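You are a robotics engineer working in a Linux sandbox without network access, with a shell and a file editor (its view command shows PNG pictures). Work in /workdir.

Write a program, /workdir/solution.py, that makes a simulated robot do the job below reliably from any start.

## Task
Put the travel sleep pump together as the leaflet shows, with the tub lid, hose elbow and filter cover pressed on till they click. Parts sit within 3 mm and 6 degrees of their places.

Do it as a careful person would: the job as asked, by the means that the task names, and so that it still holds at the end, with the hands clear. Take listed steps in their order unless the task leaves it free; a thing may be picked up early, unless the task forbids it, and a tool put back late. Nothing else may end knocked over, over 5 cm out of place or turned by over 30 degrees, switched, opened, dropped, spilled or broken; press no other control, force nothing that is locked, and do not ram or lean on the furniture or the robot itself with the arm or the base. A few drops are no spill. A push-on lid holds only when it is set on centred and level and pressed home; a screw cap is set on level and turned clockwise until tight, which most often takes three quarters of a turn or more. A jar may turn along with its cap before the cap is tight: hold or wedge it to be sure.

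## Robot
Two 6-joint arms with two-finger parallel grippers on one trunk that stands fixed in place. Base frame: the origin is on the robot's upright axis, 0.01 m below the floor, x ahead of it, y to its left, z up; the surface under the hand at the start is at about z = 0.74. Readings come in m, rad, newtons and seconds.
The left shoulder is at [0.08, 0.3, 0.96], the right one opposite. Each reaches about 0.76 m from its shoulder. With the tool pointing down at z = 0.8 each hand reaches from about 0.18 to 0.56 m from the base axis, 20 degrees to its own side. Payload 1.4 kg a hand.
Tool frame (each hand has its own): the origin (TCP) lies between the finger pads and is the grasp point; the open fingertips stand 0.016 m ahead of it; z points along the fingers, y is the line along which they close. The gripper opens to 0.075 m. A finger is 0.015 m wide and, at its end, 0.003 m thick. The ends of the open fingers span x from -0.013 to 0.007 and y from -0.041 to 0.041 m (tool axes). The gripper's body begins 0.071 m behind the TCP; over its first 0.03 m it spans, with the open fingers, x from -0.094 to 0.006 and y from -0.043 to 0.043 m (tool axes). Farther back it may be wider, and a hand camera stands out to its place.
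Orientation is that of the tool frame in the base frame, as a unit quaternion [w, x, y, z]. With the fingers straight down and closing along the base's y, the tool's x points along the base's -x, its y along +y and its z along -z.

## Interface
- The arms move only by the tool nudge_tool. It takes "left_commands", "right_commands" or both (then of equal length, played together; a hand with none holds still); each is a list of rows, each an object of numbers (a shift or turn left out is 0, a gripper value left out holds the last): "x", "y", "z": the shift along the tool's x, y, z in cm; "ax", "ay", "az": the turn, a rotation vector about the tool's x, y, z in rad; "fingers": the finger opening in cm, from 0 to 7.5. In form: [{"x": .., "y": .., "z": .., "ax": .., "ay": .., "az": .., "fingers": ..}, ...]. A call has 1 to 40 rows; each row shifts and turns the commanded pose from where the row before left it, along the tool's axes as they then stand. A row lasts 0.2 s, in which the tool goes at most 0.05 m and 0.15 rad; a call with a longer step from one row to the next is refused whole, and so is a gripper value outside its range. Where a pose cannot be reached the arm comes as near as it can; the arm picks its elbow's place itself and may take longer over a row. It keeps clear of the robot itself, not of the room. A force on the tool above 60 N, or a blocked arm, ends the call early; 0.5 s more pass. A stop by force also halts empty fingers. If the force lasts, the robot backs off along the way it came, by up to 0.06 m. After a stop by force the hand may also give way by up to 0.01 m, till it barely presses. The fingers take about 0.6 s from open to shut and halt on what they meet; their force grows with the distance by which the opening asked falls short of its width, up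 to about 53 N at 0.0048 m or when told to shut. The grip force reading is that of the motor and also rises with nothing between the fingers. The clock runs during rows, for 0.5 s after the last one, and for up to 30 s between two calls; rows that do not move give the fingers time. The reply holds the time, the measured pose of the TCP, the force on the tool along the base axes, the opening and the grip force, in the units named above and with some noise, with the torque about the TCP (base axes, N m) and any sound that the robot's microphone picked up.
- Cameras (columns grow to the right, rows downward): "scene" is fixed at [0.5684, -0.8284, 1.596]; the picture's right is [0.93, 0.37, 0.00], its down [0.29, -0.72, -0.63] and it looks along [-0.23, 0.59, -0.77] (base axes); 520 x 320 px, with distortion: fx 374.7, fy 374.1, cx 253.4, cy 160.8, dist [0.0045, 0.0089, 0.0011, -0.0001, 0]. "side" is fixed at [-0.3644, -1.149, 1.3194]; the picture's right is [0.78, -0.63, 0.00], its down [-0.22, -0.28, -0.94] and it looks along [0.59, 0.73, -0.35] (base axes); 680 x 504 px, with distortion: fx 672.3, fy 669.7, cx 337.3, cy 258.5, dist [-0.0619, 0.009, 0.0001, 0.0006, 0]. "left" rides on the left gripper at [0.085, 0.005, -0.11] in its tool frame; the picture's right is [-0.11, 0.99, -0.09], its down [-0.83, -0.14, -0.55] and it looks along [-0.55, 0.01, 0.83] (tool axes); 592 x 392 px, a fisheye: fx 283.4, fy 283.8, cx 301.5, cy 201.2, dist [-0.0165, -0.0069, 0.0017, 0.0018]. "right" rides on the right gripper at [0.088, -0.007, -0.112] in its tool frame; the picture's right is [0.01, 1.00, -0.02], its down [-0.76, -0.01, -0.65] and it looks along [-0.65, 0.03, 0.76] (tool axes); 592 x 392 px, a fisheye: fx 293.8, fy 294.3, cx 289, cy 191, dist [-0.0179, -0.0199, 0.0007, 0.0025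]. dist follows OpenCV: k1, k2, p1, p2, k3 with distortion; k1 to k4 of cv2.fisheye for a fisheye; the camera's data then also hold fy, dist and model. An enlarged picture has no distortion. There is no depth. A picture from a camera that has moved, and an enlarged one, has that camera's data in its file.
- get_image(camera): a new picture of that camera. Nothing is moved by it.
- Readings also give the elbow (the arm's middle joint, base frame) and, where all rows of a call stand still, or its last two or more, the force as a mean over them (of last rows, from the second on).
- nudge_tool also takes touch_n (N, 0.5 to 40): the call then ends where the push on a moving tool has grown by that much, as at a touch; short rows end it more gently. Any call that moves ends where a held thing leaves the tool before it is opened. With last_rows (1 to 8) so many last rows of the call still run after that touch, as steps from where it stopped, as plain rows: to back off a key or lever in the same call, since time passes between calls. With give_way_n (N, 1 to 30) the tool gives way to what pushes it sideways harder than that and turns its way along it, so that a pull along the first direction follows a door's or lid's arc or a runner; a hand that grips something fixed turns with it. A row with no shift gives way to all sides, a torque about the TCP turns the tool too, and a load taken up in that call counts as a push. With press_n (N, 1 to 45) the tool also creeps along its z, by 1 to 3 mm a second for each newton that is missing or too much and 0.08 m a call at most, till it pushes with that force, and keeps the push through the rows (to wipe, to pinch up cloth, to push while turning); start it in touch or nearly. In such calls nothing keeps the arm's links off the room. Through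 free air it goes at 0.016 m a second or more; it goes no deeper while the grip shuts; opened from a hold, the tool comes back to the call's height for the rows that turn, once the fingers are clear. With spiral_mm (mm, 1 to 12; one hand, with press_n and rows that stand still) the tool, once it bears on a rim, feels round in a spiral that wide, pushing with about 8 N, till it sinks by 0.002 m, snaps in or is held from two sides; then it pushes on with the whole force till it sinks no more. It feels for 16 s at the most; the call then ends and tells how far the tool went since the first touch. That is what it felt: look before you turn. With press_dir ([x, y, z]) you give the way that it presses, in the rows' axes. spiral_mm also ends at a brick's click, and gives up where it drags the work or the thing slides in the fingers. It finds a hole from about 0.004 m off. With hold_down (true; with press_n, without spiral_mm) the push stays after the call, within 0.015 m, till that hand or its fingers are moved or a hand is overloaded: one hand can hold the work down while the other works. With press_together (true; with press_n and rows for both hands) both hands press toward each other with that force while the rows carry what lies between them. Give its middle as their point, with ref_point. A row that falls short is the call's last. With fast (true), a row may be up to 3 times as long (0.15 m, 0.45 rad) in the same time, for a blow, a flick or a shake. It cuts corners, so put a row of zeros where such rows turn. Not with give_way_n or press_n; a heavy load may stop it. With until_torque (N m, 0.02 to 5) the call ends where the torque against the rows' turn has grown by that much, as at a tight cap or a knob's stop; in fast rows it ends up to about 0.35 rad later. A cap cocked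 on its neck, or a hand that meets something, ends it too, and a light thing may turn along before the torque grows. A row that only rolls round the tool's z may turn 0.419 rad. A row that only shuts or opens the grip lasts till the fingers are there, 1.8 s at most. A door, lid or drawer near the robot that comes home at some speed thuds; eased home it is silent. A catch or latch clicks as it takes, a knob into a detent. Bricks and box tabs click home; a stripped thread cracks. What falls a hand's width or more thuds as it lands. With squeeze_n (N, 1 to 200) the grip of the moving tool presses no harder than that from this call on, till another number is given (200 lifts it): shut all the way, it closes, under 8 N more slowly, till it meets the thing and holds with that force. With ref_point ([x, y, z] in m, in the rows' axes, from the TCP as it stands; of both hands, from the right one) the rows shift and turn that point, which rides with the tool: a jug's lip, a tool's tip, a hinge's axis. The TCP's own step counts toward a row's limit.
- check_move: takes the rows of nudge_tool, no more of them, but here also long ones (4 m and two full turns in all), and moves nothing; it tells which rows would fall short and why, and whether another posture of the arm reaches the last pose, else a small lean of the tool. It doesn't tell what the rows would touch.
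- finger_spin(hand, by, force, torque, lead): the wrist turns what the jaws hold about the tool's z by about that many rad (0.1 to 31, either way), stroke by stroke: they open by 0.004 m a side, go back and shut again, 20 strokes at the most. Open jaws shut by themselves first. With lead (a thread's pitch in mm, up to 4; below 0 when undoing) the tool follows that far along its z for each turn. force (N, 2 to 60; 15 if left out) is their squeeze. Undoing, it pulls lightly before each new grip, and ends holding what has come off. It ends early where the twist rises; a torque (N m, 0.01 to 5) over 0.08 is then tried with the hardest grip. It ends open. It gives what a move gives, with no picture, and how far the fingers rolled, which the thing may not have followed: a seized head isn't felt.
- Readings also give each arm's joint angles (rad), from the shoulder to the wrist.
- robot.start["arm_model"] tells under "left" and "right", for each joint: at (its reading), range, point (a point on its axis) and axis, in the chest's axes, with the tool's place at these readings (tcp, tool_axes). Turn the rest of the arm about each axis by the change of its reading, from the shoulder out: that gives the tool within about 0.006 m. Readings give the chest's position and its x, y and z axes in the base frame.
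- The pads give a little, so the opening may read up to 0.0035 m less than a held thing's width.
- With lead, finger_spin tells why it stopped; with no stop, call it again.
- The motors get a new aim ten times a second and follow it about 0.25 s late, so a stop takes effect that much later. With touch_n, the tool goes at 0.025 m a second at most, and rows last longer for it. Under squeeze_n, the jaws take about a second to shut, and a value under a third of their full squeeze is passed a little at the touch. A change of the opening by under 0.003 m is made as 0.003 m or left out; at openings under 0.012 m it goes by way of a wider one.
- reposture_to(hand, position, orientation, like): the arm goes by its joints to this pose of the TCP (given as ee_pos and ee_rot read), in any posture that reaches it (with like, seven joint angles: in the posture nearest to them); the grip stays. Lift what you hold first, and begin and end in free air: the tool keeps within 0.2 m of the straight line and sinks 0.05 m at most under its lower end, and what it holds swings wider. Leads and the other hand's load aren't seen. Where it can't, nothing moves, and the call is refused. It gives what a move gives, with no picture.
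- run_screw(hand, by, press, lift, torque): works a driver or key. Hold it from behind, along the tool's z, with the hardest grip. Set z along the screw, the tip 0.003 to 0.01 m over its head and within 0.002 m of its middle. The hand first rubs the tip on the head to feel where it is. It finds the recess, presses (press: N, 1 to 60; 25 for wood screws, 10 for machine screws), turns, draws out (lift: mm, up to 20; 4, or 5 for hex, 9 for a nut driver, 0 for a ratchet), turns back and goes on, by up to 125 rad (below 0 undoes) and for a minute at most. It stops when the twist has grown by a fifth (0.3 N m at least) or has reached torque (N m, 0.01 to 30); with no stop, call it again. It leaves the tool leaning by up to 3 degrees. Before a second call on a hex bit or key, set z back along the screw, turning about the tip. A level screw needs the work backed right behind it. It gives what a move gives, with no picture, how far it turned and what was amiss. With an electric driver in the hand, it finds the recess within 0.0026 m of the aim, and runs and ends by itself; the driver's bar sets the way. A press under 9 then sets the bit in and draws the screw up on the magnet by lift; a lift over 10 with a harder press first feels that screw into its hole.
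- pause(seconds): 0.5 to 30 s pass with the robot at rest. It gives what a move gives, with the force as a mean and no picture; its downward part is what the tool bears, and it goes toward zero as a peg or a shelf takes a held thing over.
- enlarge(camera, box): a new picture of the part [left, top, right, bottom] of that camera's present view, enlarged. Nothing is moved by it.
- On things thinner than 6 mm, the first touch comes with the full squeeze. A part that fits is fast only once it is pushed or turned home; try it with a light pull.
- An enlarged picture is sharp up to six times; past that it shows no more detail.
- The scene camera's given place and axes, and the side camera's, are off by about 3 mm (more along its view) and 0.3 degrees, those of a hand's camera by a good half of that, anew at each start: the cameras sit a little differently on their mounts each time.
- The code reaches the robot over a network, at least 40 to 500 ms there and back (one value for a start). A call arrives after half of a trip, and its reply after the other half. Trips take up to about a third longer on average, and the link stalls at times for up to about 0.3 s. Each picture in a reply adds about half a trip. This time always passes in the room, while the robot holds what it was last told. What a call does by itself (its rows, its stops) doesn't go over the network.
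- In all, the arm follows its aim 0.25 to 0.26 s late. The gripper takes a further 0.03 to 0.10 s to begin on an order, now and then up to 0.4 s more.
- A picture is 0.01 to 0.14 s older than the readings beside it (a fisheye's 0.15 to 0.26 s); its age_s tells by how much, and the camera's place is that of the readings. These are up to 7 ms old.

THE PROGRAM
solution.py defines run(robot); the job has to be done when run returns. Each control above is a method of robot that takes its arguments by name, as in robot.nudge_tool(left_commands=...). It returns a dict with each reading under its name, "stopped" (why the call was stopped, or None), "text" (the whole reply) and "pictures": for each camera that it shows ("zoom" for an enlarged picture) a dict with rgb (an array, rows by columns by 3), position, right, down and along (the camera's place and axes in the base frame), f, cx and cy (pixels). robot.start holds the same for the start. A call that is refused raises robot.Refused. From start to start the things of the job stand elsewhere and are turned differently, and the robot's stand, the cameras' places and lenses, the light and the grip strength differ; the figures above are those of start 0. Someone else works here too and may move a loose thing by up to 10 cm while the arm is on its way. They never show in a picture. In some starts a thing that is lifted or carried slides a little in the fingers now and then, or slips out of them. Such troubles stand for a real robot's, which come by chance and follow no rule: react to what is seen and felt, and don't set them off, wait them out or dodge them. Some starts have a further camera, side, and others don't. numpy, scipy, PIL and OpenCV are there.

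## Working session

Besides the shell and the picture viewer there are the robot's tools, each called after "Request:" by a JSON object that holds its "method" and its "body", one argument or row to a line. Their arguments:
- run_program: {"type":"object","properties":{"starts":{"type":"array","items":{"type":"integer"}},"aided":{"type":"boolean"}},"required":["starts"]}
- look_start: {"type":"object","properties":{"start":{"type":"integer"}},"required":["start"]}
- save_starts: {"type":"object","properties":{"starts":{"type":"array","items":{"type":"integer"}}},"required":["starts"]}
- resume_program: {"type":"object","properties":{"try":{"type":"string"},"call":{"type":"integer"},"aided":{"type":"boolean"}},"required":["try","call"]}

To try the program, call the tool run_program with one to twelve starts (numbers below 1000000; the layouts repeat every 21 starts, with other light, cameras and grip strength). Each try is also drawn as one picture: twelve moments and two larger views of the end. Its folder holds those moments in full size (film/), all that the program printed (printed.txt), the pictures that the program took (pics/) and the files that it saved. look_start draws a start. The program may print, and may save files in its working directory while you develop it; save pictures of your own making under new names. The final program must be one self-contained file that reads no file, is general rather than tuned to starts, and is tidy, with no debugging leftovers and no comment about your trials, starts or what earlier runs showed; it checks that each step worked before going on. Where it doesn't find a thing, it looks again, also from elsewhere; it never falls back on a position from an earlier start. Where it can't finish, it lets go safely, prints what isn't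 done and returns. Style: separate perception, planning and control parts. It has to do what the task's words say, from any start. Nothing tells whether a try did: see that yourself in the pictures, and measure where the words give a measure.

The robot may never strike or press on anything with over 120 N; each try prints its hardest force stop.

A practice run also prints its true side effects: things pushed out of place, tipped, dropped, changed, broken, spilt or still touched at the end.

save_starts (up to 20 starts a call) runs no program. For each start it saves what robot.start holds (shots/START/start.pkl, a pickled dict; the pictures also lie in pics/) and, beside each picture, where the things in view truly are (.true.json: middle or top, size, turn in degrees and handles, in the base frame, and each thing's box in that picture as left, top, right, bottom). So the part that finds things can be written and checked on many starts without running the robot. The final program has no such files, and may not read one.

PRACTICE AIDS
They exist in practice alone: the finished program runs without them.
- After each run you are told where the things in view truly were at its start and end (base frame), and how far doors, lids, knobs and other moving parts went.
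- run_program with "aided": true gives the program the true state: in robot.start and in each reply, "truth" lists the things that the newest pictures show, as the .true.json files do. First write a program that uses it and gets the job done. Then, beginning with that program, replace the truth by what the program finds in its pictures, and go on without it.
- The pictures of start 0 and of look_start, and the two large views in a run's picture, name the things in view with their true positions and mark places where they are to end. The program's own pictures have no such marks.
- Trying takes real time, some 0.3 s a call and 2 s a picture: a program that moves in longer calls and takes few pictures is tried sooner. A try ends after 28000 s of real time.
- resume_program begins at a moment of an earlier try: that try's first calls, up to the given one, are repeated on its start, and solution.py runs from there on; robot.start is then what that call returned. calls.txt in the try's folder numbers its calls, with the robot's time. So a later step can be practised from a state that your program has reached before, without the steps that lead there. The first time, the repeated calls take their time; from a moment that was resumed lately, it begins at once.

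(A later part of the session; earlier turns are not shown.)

View /workdir/view/a.jpg

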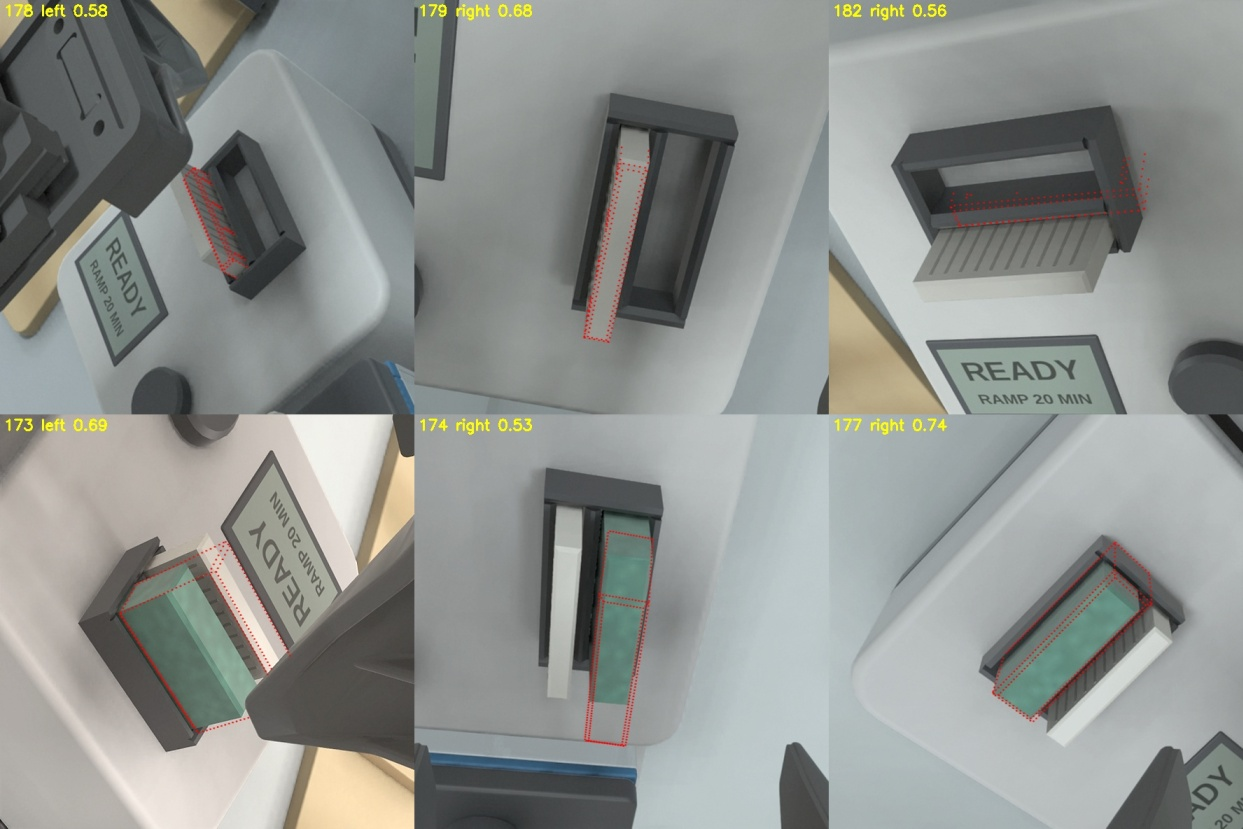

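```bash
cd /workdir && mkdir -p bak/c6 && cp src/* bak/c6/ 2>/dev/null; wc -l src/*.py && cat src/header.txt src/a_*.py src/b_*.py src/c_*.py
```

```text
    96 src/a_geometry.py
    96 src/b_arm.py
    54 src/c_camera.py
   148 src/d_shape.py
   267 src/e_things.py
   186 src/f_fit.py
   191 src/g_world.py
    93 src/h_eyes.py
   249 src/i_search.py
   271 src/j_planner.py
   122 src/k_paths.py
   172 src/l_driver.py
   191 src/m_handling.py
   122 src/n_survey.py
   116 src/o_job.py
  2374 total
"""Puts the travel sleep pump together: tub, baffle, seal, lid, hose elbow, both filters and their cover.

The file has five parts: geometry, models of the robot and the things, perception, planning and control.
Perception lays the models onto the edges in the pictures, and a Kalman filter learns from that both where
the things are and how far the arms' readings are off. Planning picks grasps, viewpoints and paths. Control
carries them out, and looks, feels and listens whether each step has worked.
"""
import contextlib
import functools
import itertools
import math

import cv2
import numpy as np
from scipy import ndimage, optimize, spatial
from scipy.spatial.transform import Rotation

# ======================================================================================
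# Geometry: poses are 4 x 4 matrices, lengths are metres.
# ======================================================================================

MM = 0.001
DEG = math.pi / 180
UP = np.array([0.0, 0.0, 1.0])


def pose(position=(0, 0, 0), rotation=None):
    result = np.eye(4)
    result[:3, 3] = position
    if rotation is not None:
        result[:3, :3] = rotation
    return result


def poses(positions, rotations):
    result = np.zeros(rotations.shape[:-2] + (4, 4))
    result[..., :3, :3], result[..., :3, 3], result[..., 3, 3] = rotations, positions, 1
    return result


def turns(axis, angles):
    """Rotation matrices about the x, y or z axis (0, 1 or 2)."""
    first, second = (axis + 1) % 3, (axis + 2) % 3
    result = np.zeros(np.shape(angles) + (3, 3))
    result[..., axis, axis] = 1
    result[..., first, first] = result[..., second, second] = np.cos(angles)
    result[..., second, first] = np.sin(angles)
    result[..., first, second] = -result[..., second, first]
    return result


def turn(vector):
    """The rotation matrix of a rotation vector."""
    return cv2.Rodrigues(np.asarray(vector, float))[0]


def turn_vector(rotation):
    return Rotation.from_matrix(rotation).as_rotvec()


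def level_pose(position, heading):
    return pose(position, turn([0, 0, heading]))


def heading_of(frame):
    return math.atan2(frame[1, 0], frame[0, 0])


def inverse(frame):
    rotation = np.swapaxes(frame[..., :3, :3], -1, -2)
    return poses(-(rotation @ frame[..., :3, 3:])[..., 0], rotation)


def apply(frame, points):
    """Points carried by a pose, or by each of several."""
    if frame.ndim == 2:
        return np.asarray(points) @ frame[:3, :3].T + frame[:3, 3]
    return points @ np.swapaxes(frame[..., :3, :3], -1, -2) + frame[..., None, :3, 3]


def shifted(frame, offset):
    """The pose moved by an offset given in the outer frame."""
    return poses(frame[..., :3, 3] + offset, frame[..., :3, :3])


def gap(first, second):
    """Distance and angle between two poses."""
    return (float(np.linalg.norm(first[:3, 3] - second[:3, 3])),
            float(np.linalg.norm(turn_vector(first[:3, :3].T @ second[:3, :3]))))


def blend(first, second, share):
    rotation = first[:3, :3] @ turn(share * turn_vector(first[:3, :3].T @ second[:3, :3]))
    return pose(first[:3, 3] + share * (second[:3, 3] - first[:3, 3]), rotation)


def unit(vectors):
    vectors = np.asarray(vectors, float)
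    return vectors / np.maximum(np.linalg.norm(vectors, axis=-1, keepdims=True), 1e-12)


def wrap(angle):
    return (angle + math.pi) % (2 * math.pi) - math.pi
from a_geometry import *  # build: drop

# ======================================================================================
# Models: the arms, the cameras and the things of the job.
# ======================================================================================

HANDS = ("left", "right")
LEAST_BEND = 0.2                            # an elbow straighter than this follows its aim badly
FINGERS_DOWN = np.diag([-1.0, 1.0, -1.0])


class Kinematics:
    """Closed-form kinematics of one arm: a swivel, three pitch joints, a wrist swing and a roll.

    Postures are held as (swivel, shoulder, elbow, pitch, swing, roll). Swivel is the azimuth of
    the arm's plane, and swing and roll are zero with the tool square to that plane."""

    def __init__(self, model, chest):
        used = [0, 1, 3, 4, 5, 6]
        at, limits = np.array(model["at"])[used], np.array(model["range"])[used]
        points, axes = np.array(model["point"])[used] + chest, np.array(model["axis"])[used]
        tool = pose(np.array(model["tcp"]) + chest, np.array(model["tool_axes"]).T)
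        outward = np.cross(axes[1], UP)
        wrist = points[5] + axes[5] * np.dot(points[4] - points[5], axes[5])
        links = np.diff([points[1], points[2], points[3], wrist], axis=0)
        self.foot = np.array([*points[0, :2], points[1, 2]])
        self.shoulder_offset = np.dot(points[1] - points[0], outward)
        self.lengths = np.linalg.norm(links, axis=1)
        self.zeros = wrap(np.arctan2(links @ outward, links[:, 2]) - np.cumsum(at[1:4]))
        self.wrist = apply(inverse(tool), wrist)
        self.signs = np.sign([axes[0, 2], 1, 1, 1, np.dot(axes[4], np.cross(links[2], axes[1])),
                              np.dot(axes[5], tool[:3, 2])])
        self.origin = np.array([0, 0, 0, 0, math.pi / 2, 0])
        self.limits = np.sort((limits - self.origin[:, None]) * self.signs[:, None], axis=1)

    def posture(self, readings):
        return (np.delete(readings, 2) - self.origin) * self.signs

    def skeleton(self, postures):
        """Shoulder, elbow, pitch joint and wrist centre: (..., 4, 3)."""
        postures = np.asarray(postures)
        angles = np.cumsum(postures[..., 1:4], axis=-1) + self.zeros
        lead = np.zeros(angles.shape[:-1] + (1,))
        out = self.shoulder_offset + np.concatenate([lead, np.cumsum(self.lengths * np.sin(angles), -1)], -1)
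        rise = np.concatenate([lead, np.cumsum(self.lengths * np.cos(angles), -1)], -1)
        swivel = postures[..., :1]
        return self.foot + np.stack([out * np.cos(swivel), out * np.sin(swivel), rise], axis=-1)

    def links(self, postures):
        """Frames of the upper arm, the forearm and the wrist link, each with z along the link."""
        postures = np.asarray(postures)
        angles = np.cumsum(postures[..., 1:4], axis=-1) + self.zeros
        return poses(self.skeleton(postures)[..., :3, :], turns(2, postures[..., :1]) @ turns(1, angles))

    def forward(self, postures):
        postures = np.asarray(postures)
        link = self.links(postures)[..., 2, :, :]
        rotation = link[..., :3, :3] @ turns(0, -postures[..., 4]) @ turns(2, postures[..., 5])
        return poses(link[..., :3, 3] + link[..., :3, 2] * self.lengths[2] - rotation @ self.wrist, rotation)

    def levers(self, postures, point):
        """How a point of the tool moves for a turn of each joint: (..., 6, 3)."""
        tool, links = self.forward(postures), self.links(postures)
        side = links[..., 0, :3, 1]
        axes = np.stack([UP + 0 * side, side, side, side, -links[..., 2, :3, 0], tool[..., :3, 2]], axis=-2)
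        joints = self.skeleton(postures)[..., [0, 0, 1, 2, 3, 3], :]
        joints[..., 0, :] = self.foot
        return np.cross(axes, (tool[..., :3, :3] @ point + tool[..., :3, 3])[..., None, :] - joints)

    def margin(self, postures):
        """How far (rad) postures stay from the nearest joint limit and from a straight elbow."""
        bend = postures[..., 2] + self.zeros[1] - self.zeros[0]
        free = np.minimum(postures - self.limits[:, 0], self.limits[:, 1] - postures).min(axis=-1)
        return np.minimum(free, bend - LEAST_BEND)

    def solve(self, tools):
        """Postures for tool poses; the elbow is straight where a pose is out of reach."""
        tools = np.asarray(tools)
        along, across = tools[..., :3, 2], tools[..., :3, 0]
        wrist = tools[..., :3, 3] + tools[..., :3, :3] @ self.wrist - self.foot
        swivel = np.arctan2(wrist[..., 1], wrist[..., 0])
        outward = np.stack([np.cos(swivel), np.sin(swivel), 0 * swivel], axis=-1)
        side = np.cross(UP, outward)
        swing = np.arcsin(np.clip((along * side).sum(-1), -1, 1))
        lean = np.arctan2((along * outward).sum(-1), along[..., 2]) % (2 * math.pi)
        square = outward * np.cos(lean)[..., None] - UP * np.sin(lean)[..., None]
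        roll = np.arctan2((np.cross(square, across) * along).sum(-1), (square * across).sum(-1))
        upper, fore, last = self.lengths
        out = np.hypot(wrist[..., 0], wrist[..., 1]) - self.shoulder_offset - last * np.sin(lean)
        rise = wrist[..., 2] - last * np.cos(lean)
        cosine = (out ** 2 + rise ** 2 - upper ** 2 - fore ** 2) / (2 * upper * fore)
        bend = np.arccos(np.clip(cosine, -1, 1))
        first = np.arctan2(out, rise) - np.arctan2(fore * np.sin(bend), upper + fore * np.cos(bend))
        sums = np.stack([first, first + bend, lean], axis=-1) - self.zeros
        pitches = np.diff(sums, axis=-1, prepend=0)
        return np.concatenate([swivel[..., None], pitches, swing[..., None], roll[..., None]], axis=-1)
from b_arm import *  # build: drop

HUES = np.float32([[0.33, 0.34, 0.33], [1, 0, -1], [-0.5, 1, -0.5]])


class Picture:
    """An image together with the camera that took it."""

    def __init__(self, data):
        axes = np.column_stack([data["right"], data["down"], data["along"]])
        self.pose = pose(data["position"], Rotation.from_matrix(axes).as_matrix())
        self.rgb = np.ascontiguousarray(data["rgb"])
        self.size = np.array(self.rgb.shape[1::-1])
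        self.focal = np.array([data["f"], data.get("fy", data["f"])])
        self.centre = np.array([data["cx"], data["cy"]])
        self.lens = data.get("model")
        self.distortion = np.array(data.get("dist", ()), float)
        self.camera, self.cast, self.screens = None, (0, 0), None

    def pixels(self, local):
        """Where points, given in the camera's own frame, show."""
        flat = local[..., :2] / np.maximum(local[..., 2:], 1e-4)
        if self.lens == "fisheye":
            radius = np.maximum(np.linalg.norm(flat, axis=-1, keepdims=True), 1e-9)
            angle = np.arctan(radius)
            flat = flat * angle * np.polyval([*self.distortion[::-1], 1], angle ** 2) / radius
        elif len(self.distortion):
            square = np.minimum((flat ** 2).sum(axis=-1, keepdims=True), 1.5)
            flat = flat * np.polyval([*self.distortion[1::-1], 1], square)
        return flat * self.focal + self.centre

    def project(self, points):
        return self.pixels(apply(inverse(self.pose), points))

    def colours(self):
        """Lightness against the picture's usual one, red over blue and green over magenta."""
        colours = cv2.transform(np.log(cv2.GaussianBlur(self.rgb.astype(np.float32), (0, 0), 1) + 8), HUES)
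        return colours - np.float32([np.percentile(colours[::4, ::4, 0], 60), *self.cast])

    def colour_cast(self):
        """The tint of the light, given that most light surfaces in view are grey."""
        colours = self.colours()
        return np.median(colours[colours[..., 0] > -0.2], axis=0)[1:]

    def slopes(self, grain):
        """Colour gradients along x and y for details of about `grain` pixels, and their noise level."""
        return self._slopes(0.8 * 2 ** int(np.clip(round(math.log2(max(grain, 0.5)) + 0.2), 0, 4)))

    def _slopes(self, blur):
        tones = np.log(cv2.GaussianBlur(self.rgb.astype(np.float32), (0, 0), blur) + 60)
        tones = cv2.transform(tones, HUES * np.float32([[1], [0.7], [0.8]]))
        slopes = [cv2.Scharr(tones, cv2.CV_32F, 1 - axis, axis, scale=blur / 13) for axis in (0, 1)]
        return slopes, 0.008 + 1.2 * float(np.median(np.linalg.norm(slopes[0][::4, ::4], axis=2)))
```

```bash
cd /workdir && cat src/d_*.py src/e_*.py
```

```text
from c_camera import *  # build: drop

DARK, ANY, BRIGHT = -1, 0, 1

# Bounds on a colour's lightness, its red over blue and its green over magenta, as logarithms.
ANY_COLOUR = (-9, -9, -9), (9, 9, 9)
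PALE = (-0.45, -0.25, -0.12), (9, 0.3, 0.12)
PAPER = (-0.8, -0.25, -0.12), (9, 0.36, 0.12)
GREY = (-1.1, -0.25, -0.12), (0.4, 0.27, 0.12)
BLACK = (-9, -0.3, -0.12), (-0.4, 0.3, 0.1)
BLUE = (-9, -9, -9), (9, -0.3, 0.15)
GREEN = (-9, -9, 0.12), (9, 0.1, 9)
WOOD = (-9, 0.3, -9), (9, 9, 9)


def outline(half_x, half_y, radius, pieces=6):
    """A rectangle with rounded corners, counter-clockwise."""
    quarters = []
    for index, corner in enumerate([(1, 1), (-1, 1), (-1, -1), (1, -1)]):
        angles = (index + np.linspace(0, 1, pieces + 1 if radius else 1)) * math.pi / 2
        if radius >= max(half_x, half_y):
            angles = angles[:-1]
        centre = np.array(corner) * (half_x - radius, half_y - radius)
        quarters.append(centre + radius * np.column_stack([np.cos(angles), np.sin(angles)]))
    return np.vstack(quarters)


def box_planes(low, high):
    """Six half spaces (normal, offset); a point is inside where normal . point < offset for all."""
    return np.vstack([np.column_stack([np.eye(3), high]), np.column_stack([-np.eye(3), -np.asarray(low)])])


def carry_planes(frame, planes):
    normals = planes[..., :3] @ frame[:3, :3].T
    return np.concatenate([normals, planes[..., 3:] + (normals @ frame[:3, 3])[..., None]], axis=-1)


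def block_distances(blocks, points):
    """How far points are from the nearest block, at the least; below 0 inside one."""
    return (blocks[..., :3] @ points.T - blocks[..., 3:]).max(axis=1).min(axis=0, initial=np.inf)


class Shape:
    """What is known of a thing's form: the edges that may show in a picture, and convex
    blocks that stand for its bulk. It is described in millimetres at nominal size."""

    def __init__(self, colour=ANY_COLOUR, contrast=1.0):
        self.colour, self.contrast = colour, contrast
        self.ends = np.zeros((0, 2, 3))
        self.faces = np.zeros((0, 2, 3))    # the normals on both sides of an edge
        self.outward = np.zeros((0, 3))
        self.weights = np.zeros((0, 2))     # how well an edge shows as an outline and as a crease
        self.tones = np.zeros(0)            # whether the inner side of an outline is dark or bright
        self.blocks = np.zeros((0, 6, 4))

    def _add_edges(self, starts, stops, first, second, weights, tone, frame, outward=None):
        count = len(starts)
        faces = np.stack([np.broadcast_to(first, (count, 3)), np.broadcast_to(second, (count, 3))], axis=1)
        outward = faces.sum(axis=1) if outward is None else outward
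        self.ends = np.vstack([self.ends, apply(frame, np.stack([starts, stops], axis=1)) * MM])
        self.faces = np.vstack([self.faces, faces @ frame[:3, :3].T])
        self.outward = np.vstack([self.outward, unit(outward) @ frame[:3, :3].T])
        self.weights = np.vstack([self.weights, np.broadcast_to(weights, (count, 2))])
        self.tones = np.append(self.tones, np.full(count, tone))

    def solid(self, half, profile, at=(0, 0, 0), radius=0, tone=ANY, crease=0.5, weight=1.0, axes=None):
        """A convex body: a rounded rectangle, drawn in at each (height, inset) of the profile."""
        frame = pose(at, axes)
        rings = np.array([np.insert(outline(half[0] - inset, half[1] - inset, radius and max(radius - inset, 0.1)),
                                    2, height, axis=1) for height, inset in profile])
        onward = np.roll(rings, -1, axis=1)
        sides = unit(np.cross((onward - rings)[:-1], np.diff(rings, axis=0)))
        layers = [-UP, *sides, UP]
        for index, ring in enumerate(rings):
            self._add_edges(ring, onward[index], layers[index], layers[index + 1], (weight, crease), tone, frame)
        for index, side in enumerate(sides):
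            self._add_edges(rings[index], rings[index + 1], side, np.roll(side, 1, axis=0),
                            (weight, 0 if radius else crease), tone, frame)
        return self

    def mark(self, half, at, radius=0, tone=ANY, weight=1.0, axes=None):
        """The border of a print or of an opening on a flat face."""
        ring = np.insert(outline(*half, radius), 2, 0, axis=1)
        onward = np.roll(ring, -1, axis=0)
        self._add_edges(ring, onward, UP, np.zeros(3), (weight, 0), tone, pose(at, axes),
                        outward=np.cross(onward - ring, UP))
        return self

    def line(self, points, outward, facing, tone):
        """A stretch of outline that shows from one side."""
        self._add_edges(points[:-1], points[1:], facing, np.zeros(3), (1, 0), tone, np.eye(4), outward)
        return self

    def block(self, half, heights, at=(0, 0, 0), axes=None):
        planes = box_planes((-half[0], -half[1], heights[0]), (*half, heights[1]))
        self.blocks = np.vstack([self.blocks, [carry_planes(pose(at, axes), planes) * (1, 1, 1, MM)]])
        return self

    def post(self, radius, heights, at=(0, 0, 0), axes=np.eye(3)):
        """The bulk of a cylinder, as blocks that lie within it."""
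        for step in range(4):
            self.block((radius * math.cos(math.pi / 8), radius * math.sin(math.pi / 8)), heights, at,
                       axes @ turn([0, 0, step * math.pi / 4]))
        return self

    def walls(self, outer, inner, heights, at=(0, 0, 0)):
        middle, thickness = np.add(outer, inner) / 2, np.subtract(outer, inner) / 2
        for side in (1, -1):
            self.block((thickness[0], outer[1]), heights, np.add(at, (side * middle[0], 0, 0)))
            self.block((outer[0], thickness[1]), heights, np.add(at, (0, side * middle[1], 0)))
        return self

    def finish(self):
        corners = self.ends.reshape(-1, 3)
        self.middle = (corners.min(axis=0) + corners.max(axis=0)) / 2
        self.radius = np.linalg.norm(corners - self.middle, axis=1).max()
        points = np.linspace(self.ends[:, 0], self.ends[:, 1], 12).reshape(-1, 3)
        points = points[np.argsort(-np.linalg.norm(points - self.middle, axis=1))]
        self.points = points[np.unique(np.round((points - self.middle) / (self.radius / 5)), axis=0,
                                       return_index=True)[1]]
        return self


def chamfered(low, high, foot=0.0, top=0.0):
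    """The profile of a body with cut edges."""
    return (([(low, foot)] if foot else []) + [(low + foot, 0), (high - top, 0)] + ([(high, top)] if top else []))


def rounded(low, high, foot=0.0, top=0.0):
    """The profile of a body with rounded edges."""
    quarter = [(1 - math.cos(angle), 1 - math.sin(angle)) for angle in np.linspace(0, math.pi / 2, 4)]
    lower = [(low + foot * rise, foot * inset) for rise, inset in quarter] if foot else [(low, 0)]
    upper = [(high - top * rise, top * inset) for rise, inset in quarter[::-1]] if top else [(high, 0)]
    return lower + upper


def hidden(eye, points, blocks, shrink=0.4 * MM):
    """Which points have a block between them and the eye. A camera's own housing hides nothing."""
    blocks = blocks[(blocks[..., :3] @ eye - blocks[..., 3]).max(axis=1) > 20 * MM]
    if not len(blocks) or not len(points):
        return np.zeros(len(points), bool)
    normals = blocks[..., :3].transpose(1, 0, 2)
    slack = (blocks[..., 3].T - shrink - normals @ eye)[..., None].astype(np.float32)
    rates = (normals @ (points - eye).T).astype(np.float32) + np.float32(1e-12)
    crossing = slack / rates
    enter = np.where(rates < 0, crossing, 0).max(axis=0)
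    leave = np.where(rates > 0, crossing, 1).min(axis=0)
    return (enter < np.minimum(leave, 1)).any(axis=0)
from d_shape import *  # build: drop

FRONT, BACK, SIDEWAYS = turns(0, math.pi / 2), turns(0, -math.pi / 2), turns(2, math.pi / 2)
BAY, HOLDER, KNOB = (66, 0, 0), (-45, 32, 0), (-10, -35, 0)
LOOSE, TIGHT, CLICKS = range(3)


def pump_shape():
    """x runs to the tub's bay, y to the pump's back, and z up from the table."""
    shape = Shape().solid((104, 67.4), rounded(0, 16, 2, 2), (-2.2, 0, 0), 12.4, DARK, crease=0, weight=0.6)
    shape.block((100, 66), (0, 15))
    body = (-42, 0, 0)
    shape.solid((65, 68), rounded(16, 82, 4.3, 4.3), body, 14, crease=0, weight=0.7)
    shape.block((64.5, 57), (16, 81), body).block((54, 67.5), (16, 81), body).block((61, 64), (16, 82), body)
    shape.mark((28, 17), (-70, -35, 82.5), tone=DARK).mark((25.1, 14.05), (-70, -35, 82.5), tone=BRIGHT)
    shape.solid((13.9, 13.9), chamfered(82, 89, 0, 1.5), KNOB, 13.9, DARK, crease=0).post(13.9, (82, 89), KNOB)
    shape.solid((25.4, 14.3), chamfered(82, 94), HOLDER, tone=DARK, crease=0.3).block((25.4, 14.3), (82, 93.5), HOLDER)
    shape.solid((37.6, 64.6), chamfered(16, 40), BAY, crease=0.7).walls((37.6, 64.6), (29.4, 56.4), (14, 37), BAY)
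    shape.walls((37.6, 64.6), (32.4, 59.4), (14, 40), BAY)
    shape.mark((29.4, 56.4), (66, 0, 37), tone=DARK, weight=0.7).mark((26, 26), (66, 0, 16.3), 26, BRIGHT)
    for vent in range(-6, 7, 2):
        shape.mark((1, 9), (6 * vent - 43, -68.1, 35), tone=DARK, weight=0.4, axes=FRONT)
    return shape.finish()


def tub_shape():
    shape = Shape(PALE, 0.6).solid((29, 56), chamfered(0.5, 60), crease=0.8).walls((29, 56), (26, 53), (0, 60))
    shape.mark((26, 53), (0, 0, 60)).mark((26, 53), (0, 0, 4), weight=0.4).block((28, 55), (0, 4))
    for side, axes in ((-1, FRONT), (1, BACK)):
        shape.mark((18, 0.6), (0, 56.1 * side, 45), tone=DARK, axes=axes).block((2, 5.8), (4, 39), (24 * side, 0, 0))
    return shape.finish()


def slab_shape(half, height, chamfer, colour):
    shape = Shape(colour).solid(half, chamfered(0, height, chamfer, chamfer), crease=0.4)
    return shape.block(half, (0.2, height - 0.2)).finish()


def seal_shape():
    shape = Shape(BLUE).solid((29, 56), rounded(4, 9, 1.3, 1.3), radius=1, crease=0)
    shape.walls((28.8, 55.8), (22, 49), (4, 9)).walls((25.6, 52.6), (22, 49), (0, 8))
    return shape.mark((22, 49), (0, 0, 8.5), weight=0.8).mark((22, 49), (0, 0, 0.3), weight=0.8).finish()


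def lid_shape():
    shape = Shape(BLACK).solid((29, 56), rounded(4.7, 16.2, 2, 2), radius=5, tone=DARK, crease=0)
    shape.solid((21.6, 48.6), chamfered(0, 4.7), tone=DARK, crease=0, weight=0.2)
    shape.block((28, 55), (4.7, 16.2)).block((21.6, 48.6), (0, 5))
    shape.solid((15, 15), chamfered(16.2, 30), radius=15, crease=0.8).post(15, (16.2, 28.5))
    return shape.mark((11.2, 11.2), (0, 0, 29), 11.2, DARK).finish()


def elbow_shape():
    """The plug points down and the spout along y."""
    shape = Shape(PALE).solid((11, 11), chamfered(0, 14, 1.5), radius=11, crease=0.3).post(11, (1, 14))
    shape.solid((13.5, 13.5), chamfered(14, 46, 1, 4), radius=13.5, crease=0.4).post(13.5, (15, 43))
    shape.solid((11, 11), chamfered(0, 34, 0, 1), (0, 0, 31), 11, crease=0.3, axes=BACK)
    shape.post(11, (0, 33), (0, 0, 31), BACK).block((7, 7), (40, 46))
    return shape.mark((9.1, 9.1), (0, 34, 31), 9.1, DARK, axes=BACK).finish()


def pleated_shape():
    shape = slab_shape((22, 3), 30, 0.8, PAPER)
    for (side, axes), pleat in itertools.product(((-1, FRONT), (1, BACK)), (-18, -6, 6, 18)):
        shape.mark((0.5, 12), (pleat, 3 * side, 15), tone=DARK, weight=0.4, axes=axes)
    return shape


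def cover_shape():
    shape = Shape(BLACK).solid((29, 18), rounded(0, 34, 1.35, 1.35), radius=1.35, tone=DARK, crease=0)
    for slot in range(-4, 5):
        shape.mark((1.06, 11), (5 * slot, 0, 34), tone=DARK, weight=0.4)
    return shape.block((28.8, 17.8), (0, 34)).finish()


def board_shape(fixtures):
    """A parts board with its rails and clips, each given as (middle, half size, height, corner radius)."""
    shape = Shape(WOOD).solid((100, 130), chamfered(0, 8), radius=10).block((97, 127), (0, 6))
    for middle, half, height, radius in fixtures:
        shape.solid(half, chamfered(8, height), (*middle, 0), radius).block(half, (0, height - 2), (*middle, 0))
    return shape.finish()


def leaflet_shape():
    """A sheet that leans back on a stand from its lower edge, toward x."""
    lean = turns(1, 30 * DEG)
    shape = Shape().solid((1, 210), chamfered(0, 303), axes=lean)
    return shape.block((50, 210), (0, 303), 49 * lean[:, 0], lean).finish()


class Grip:
    """Two opposite patches that the pads can take. They lie across y of `axes` and reach `half` along its x and z."""

    def __init__(self, at, axes, width, half, penalty=0.0):
        self.at, self.axes, self.penalty = np.array(at) * MM, axes, penalty
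        self.width, self.half = width * MM, np.array(half) * MM


def resting_poses(shape, symmetries):
    """The ways in which a shape can lie on a table: (rotation, height of its origin, how steady it is)."""
    points = np.unique(shape.ends.reshape(-1, 3).round(5), axis=0)
    hull = spatial.ConvexHull(points)
    weight_at = shape.middle * (0.4, 0.4, 1)
    rests = []
    for *normal, offset in np.unique(hull.equations.round(4), axis=0):
        rotation = Rotation.align_vectors([-UP], [normal])[0].as_matrix()
        turned, centre = points @ rotation.T, rotation @ weight_at
        footprint = cv2.convexHull((turned[turned[:, 2] < offset + 0.3 * MM, :2] / MM).astype(np.float32))
        steadiness = cv2.pointPolygonTest(footprint, tuple(centre[:2] / MM), True) * MM / (centre[2] - offset)
        rests.append((rotation, -offset, steadiness))
    kept = []
    for rest in sorted(rests, key=lambda rest: -rest[2] * (1 + 0.01 * rest[0][2, 2])):
        if rest[2] > 0.02 and all(np.max(rest[0][2] @ symmetries[:, :3, :3] @ other[0][2]) < 0.9 for other in kept):
            kept.append(rest)
    return kept


class Part:
    """A part and how it goes onto the pump; lengths are given in millimetres.

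    seat: where its origin ends up on the pump. heights: how far above that it may first touch something,
    is within its guides, and may be let go. pushes: (spot, finger opening) for pushing it home.
    flips: the axes about which half a turn leaves it as it was."""

    def __init__(self, name, shape, seat, heights, grips, pushes, fit=LOOSE, flips=(2,), squeeze=25):
        self.name, self.shape, self.grips, self.squeeze = name, shape, grips, squeeze
        self.tight, self.clicks = fit != LOOSE, fit == CLICKS
        self.seat = np.array(seat) * MM
        self.lead, self.guided, self.short = np.array(heights) * MM
        self.pushes = [(np.array(spot) * MM, opening * MM) for spot, opening in pushes]
        self.symmetries = np.array([np.eye(4)] + [pose(shape.middle, turns(axis, math.pi)) @ pose(-shape.middle)
                                                  for axis in flips])
        self.rests = resting_poses(shape, self.symmetries)
        self.topples = any(rotation[2, 2] > 0.9 and steadiness < 0.4 for rotation, _, steadiness in self.rests)


def rim_grips(half, thickness, height, half_height):
    """Grips on each of a frame's four sides."""
    grips = []
    for side in (1, -1):
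        grips += [Grip((side * (half[0] - thickness / 2), 0, height), SIDEWAYS, thickness, (30, half_height)),
                  Grip((0, side * (half[1] - thickness / 2), height), np.eye(3), thickness, (18, half_height))]
    return grips


def slab_grips(half, height, edge_penalty):
    middle = (0, 0, height / 2)
    return [Grip(middle, np.eye(3), 2 * half[1], (half[0] - 1, height / 2 - 1)),
            Grip(middle, SIDEWAYS, 2 * half[0], (half[1] - 1, height / 2 - 1), edge_penalty)] * 2 + [
            Grip(middle, FRONT, height, (half[0] / 2, half[1] - 1), edge_penalty)]


def elbow_grips():
    grips = [Grip((0, 10.25, 31), np.eye(3), 47.5, (0, 10))] * 3
    grips += [Grip((0, 0, 29), turns(2, angle * DEG), 27, (0, 13)) for angle in range(45, 136, 15)]
    return grips + [Grip((0, 24, 31), turns(1, angle * DEG) @ FRONT, 22, (0, 8), 0.5) for angle in (0, 90)]


PUMP, LEAFLET = "pump", "leaflet"
PARTS = [
    Part("water tub", tub_shape(), (66, 0, 16), (24, 18, 6),
         [Grip((0, 0, 48), SIDEWAYS, 58, (30, 12)), *rim_grips((29, 56), 3, 48, 12)],
         [((27.5, 0, 60), 0)]),
    Part("baffle", slab_shape((25.5, 1.75), 51, 0.8, GREY), (66, 0, 20), (56, 30, 22), slab_grips((25.6, 1.75), 51, 0.5),
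         [((0, 0, 51), 0)], flips=(0, 1, 2)),
    Part("tub seal", seal_shape(), (66, 0, 72.3), (4, 4.5, 3), rim_grips((29, 56), 7, 6.5, 2.5),
         [((0, 0, 9), 49), ((0, 52.5, 8), 0)]),
    Part("tub lid", lid_shape(), (66, 0, 77.5), (5, 4.5, 1),
         [Grip((0, 0, 10.5), SIDEWAYS, 58, (20, 4.5))] * 4
         + [Grip((0, 0, 23), turns(2, angle * DEG), 30, (0, 7), 0.3) for angle in range(0, 180, 15)],
         [((0, 0, 16.2), 40)], CLICKS),
    Part("hose elbow", elbow_shape(), (66, 0, 93.7), (14, 10, 3), elbow_grips(),
         [((0, 0, 46), 0)], CLICKS, flips=()),
    Part("pleated filter", pleated_shape(), (-45, 24.1, 82), (12, 11, 6), slab_grips((22, 3), 30, 0),
         [((0, 0, 30), 0)], TIGHT, flips=(0, 1, 2)),
    Part("coarse filter", slab_shape((22, 5.5), 30, 1, GREEN), (-45, 37.4, 82), (12, 11, 6), slab_grips((22, 5.5), 30, 0),
         [((0, 0, 30), 0)], TIGHT, flips=(0, 1, 2)),
    Part("filter cover", cover_shape(), (-45, 32, 82.6), (30, 8, 5),
         [Grip((0, 0, 17), np.eye(3), 36, (27, 16)), Grip((0, 0, 17), SIDEWAYS, 58, (16, 16), 0.1)],
         [((0, 0, 34), 0)], CLICKS),
]
BOARDS = {
    "tub board": board_shape([((48, 32), (37, 4), 20, 0), ((48, 100), (37, 4), 20, 0),
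                              ((-48, -26), (37, 4), 16, 0), ((-48, -96), (37, 4), 16, 0),
                              ((-75, 70), (3, 6), 22, 0), ((-24, 70), (3, 6), 22, 0)]),
    "filter board": board_shape([((45, 60), (16, 16), 18, 16), ((23, -30), (3, 10), 18, 0), ((67, -30), (3, 10), 18, 0),
                                 ((23, -88), (3, 7), 18, 0), ((67, -88), (3, 7), 18, 0)]),
}
SHAPES = {PUMP: pump_shape(), LEAFLET: leaflet_shape(), **BOARDS, **{part.name: part.shape for part in PARTS}}
STANDING_FLAT = (PUMP, LEAFLET, *BOARDS)

# The hand in its tool frame, in millimetres. A section is (z, least x, most x, least y, most y); for
# a finger, y counts outward from its pad.
FINGER = [(16, -6, 6.5, 0, 3), (-13, -27, 7, 0, 8), (-40, -48, 7, 0, 18), (-57, -75, 7, 0, 24),
          (-64, -100, 7, 0, 26), (-80, -100, 7, 0, 26)]
FINGER_GRAIN = (5, 10, 16, 20, 28)
PALM = [(-66, -97, 7, -45, 45), (-101, -97, 7, -45, 45)]
WRIST = [(-101, -74, -14, -30, 30), (-198, -74, -14, -30, 30)]
ARM_LINKS = [[(0, -45, 45, -45, 45), (300, -45, 45, -45, 45)], [(-40, -90, 40, -40, 40), (270, -40, 35, -40, 40)],
             [(-35, -95, 35, -36, 36), (100, -95, 35, -32, 32)]]
WIDEST = 75 * MM
TIP_CORNERS = np.array([[-5.5, 0, 16], [6, 0, 16]]) * MM


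def fingertip_shape(opening):
    """The outline of both fingertips as the hand's own camera sees it."""
    outline_points = np.array([(6.3, 13.2, -26.3), (6.1, 7.67, -12.7), (6.6, 2.44, 14.3), (5.6, 1.84, 14.8),
                               (5.6, 0.2, 14.8), (-4.3, 0.05, 14.8), (-16.7, 0.07, 1.7), (-39.7, 1.1, -28.3)])
    outward = np.array([(0, 1, 0), (0, 1, 0), (0, 1, 1), (0, 0, 1), (0, -1, 1), (0, -1, 0), (0, -1, 0)], float)
    shape = Shape()
    for mirror in ((1, 1, 1), (1, -1, 1)):
        shape.line((outline_points + (0, opening / MM / 2, 0)) * mirror, outward * mirror, (1, 0, 0), DARK)
    return shape.finish()


class Loft:
    """The convex block between two sections, as half spaces and as points on its skin."""

    def __init__(self, sections, grain, frame=np.eye(4), side=0):
        corners = np.array([[[(x, y * (side or 1), z) for y in spans[2:]] for x in spans[:2]]
                            for z, *spans in sections])
        corners = apply(frame, corners * MM)
        self.side = side
        self.planes = []
        for axis, end in itertools.product(range(3), range(2)):
            face = corners.take(end, axis)
            normal = unit(np.cross(face[1, 1] - face[0, 0], face[1, 0] - face[0, 1]))
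            normal *= np.sign(normal @ (face.mean(axis=(0, 1)) - corners.mean(axis=(0, 1, 2))))
            self.planes.append([*normal, (face @ normal).max()])
        shares = [np.linspace(0, 1, 1 + math.ceil(np.linalg.norm(np.diff(corners, axis=axis), axis=-1).mean()
                                                  / (grain * MM))) for axis in range(3)]
        grid = np.einsum("ai,bj,ck,ijkd->abcd", *[np.column_stack([1 - share, share]) for share in shares], corners)
        skin = np.ones(grid.shape[:3], bool)
        skin[1:-1, 1:-1, 1:-1] = False
        self.points = grid[skin]


class Bulk:
    """The room that an arm takes up, and how far each point of its skin should stay from other things."""

    def __init__(self, mount):
        back = apply(mount, (0, 0, -15 * MM))
        reach = np.array([-44, 0, -125]) * MM - back
        across = unit(np.cross(reach, UP))
        stalk = pose(back, np.column_stack([across, np.cross(unit(reach), across), unit(reach)]))
        lofts = [Loft(FINGER[index:index + 2], grain, side=side)
                 for side in (1, -1) for index, grain in enumerate(FINGER_GRAIN)]
        lofts += [Loft(PALM, 22), Loft(WRIST, 30), Loft([(-27, -12, 12, -12, 12), (-2, -12, 12, -12, 12)], 13, mount),
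                  Loft([(0, -6, 6, -6, 6), (np.linalg.norm(reach) / MM, -6, 6, -6, 6)], 20, stalk)]
        self.links = [Loft(sections, 50) for sections in ARM_LINKS]
        self.planes = np.array([loft.planes for loft in lofts])
        self.plane_travel = self.planes[..., 1:2] * np.array([[[0, 0, 0, loft.side / 2]] for loft in lofts])
        self.points = np.vstack([loft.points for loft in lofts])
        self.point_travel = np.vstack([np.tile([0, loft.side / 2, 0], (len(loft.points), 1)) for loft in lofts])
        spread_out = self.points + self.point_travel * WIDEST
        self.outermost = spread_out[spatial.ConvexHull(spread_out).vertices]
        self.allowance = np.concatenate([MM + 0.04 * np.linalg.norm(self.points - (0, 0, 16 * MM), axis=1),
                                         np.full(sum(len(link.points) for link in self.links[1:]), 15 * MM)])

    def skin(self, tools, links, openings):
        hand = self.points + self.point_travel * np.reshape(openings, (-1, 1, 1))
        return np.concatenate([apply(tools, hand)] + [apply(links[:, index], self.links[index].points)
                                                      for index in (1, 2)], axis=1)

    def blocks(self, tool, links, opening):
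        return np.vstack([carry_planes(tool, self.planes + self.plane_travel * opening),
                          [carry_planes(frame, np.array(link.planes)) for frame, link in zip(links, self.links)]])
```

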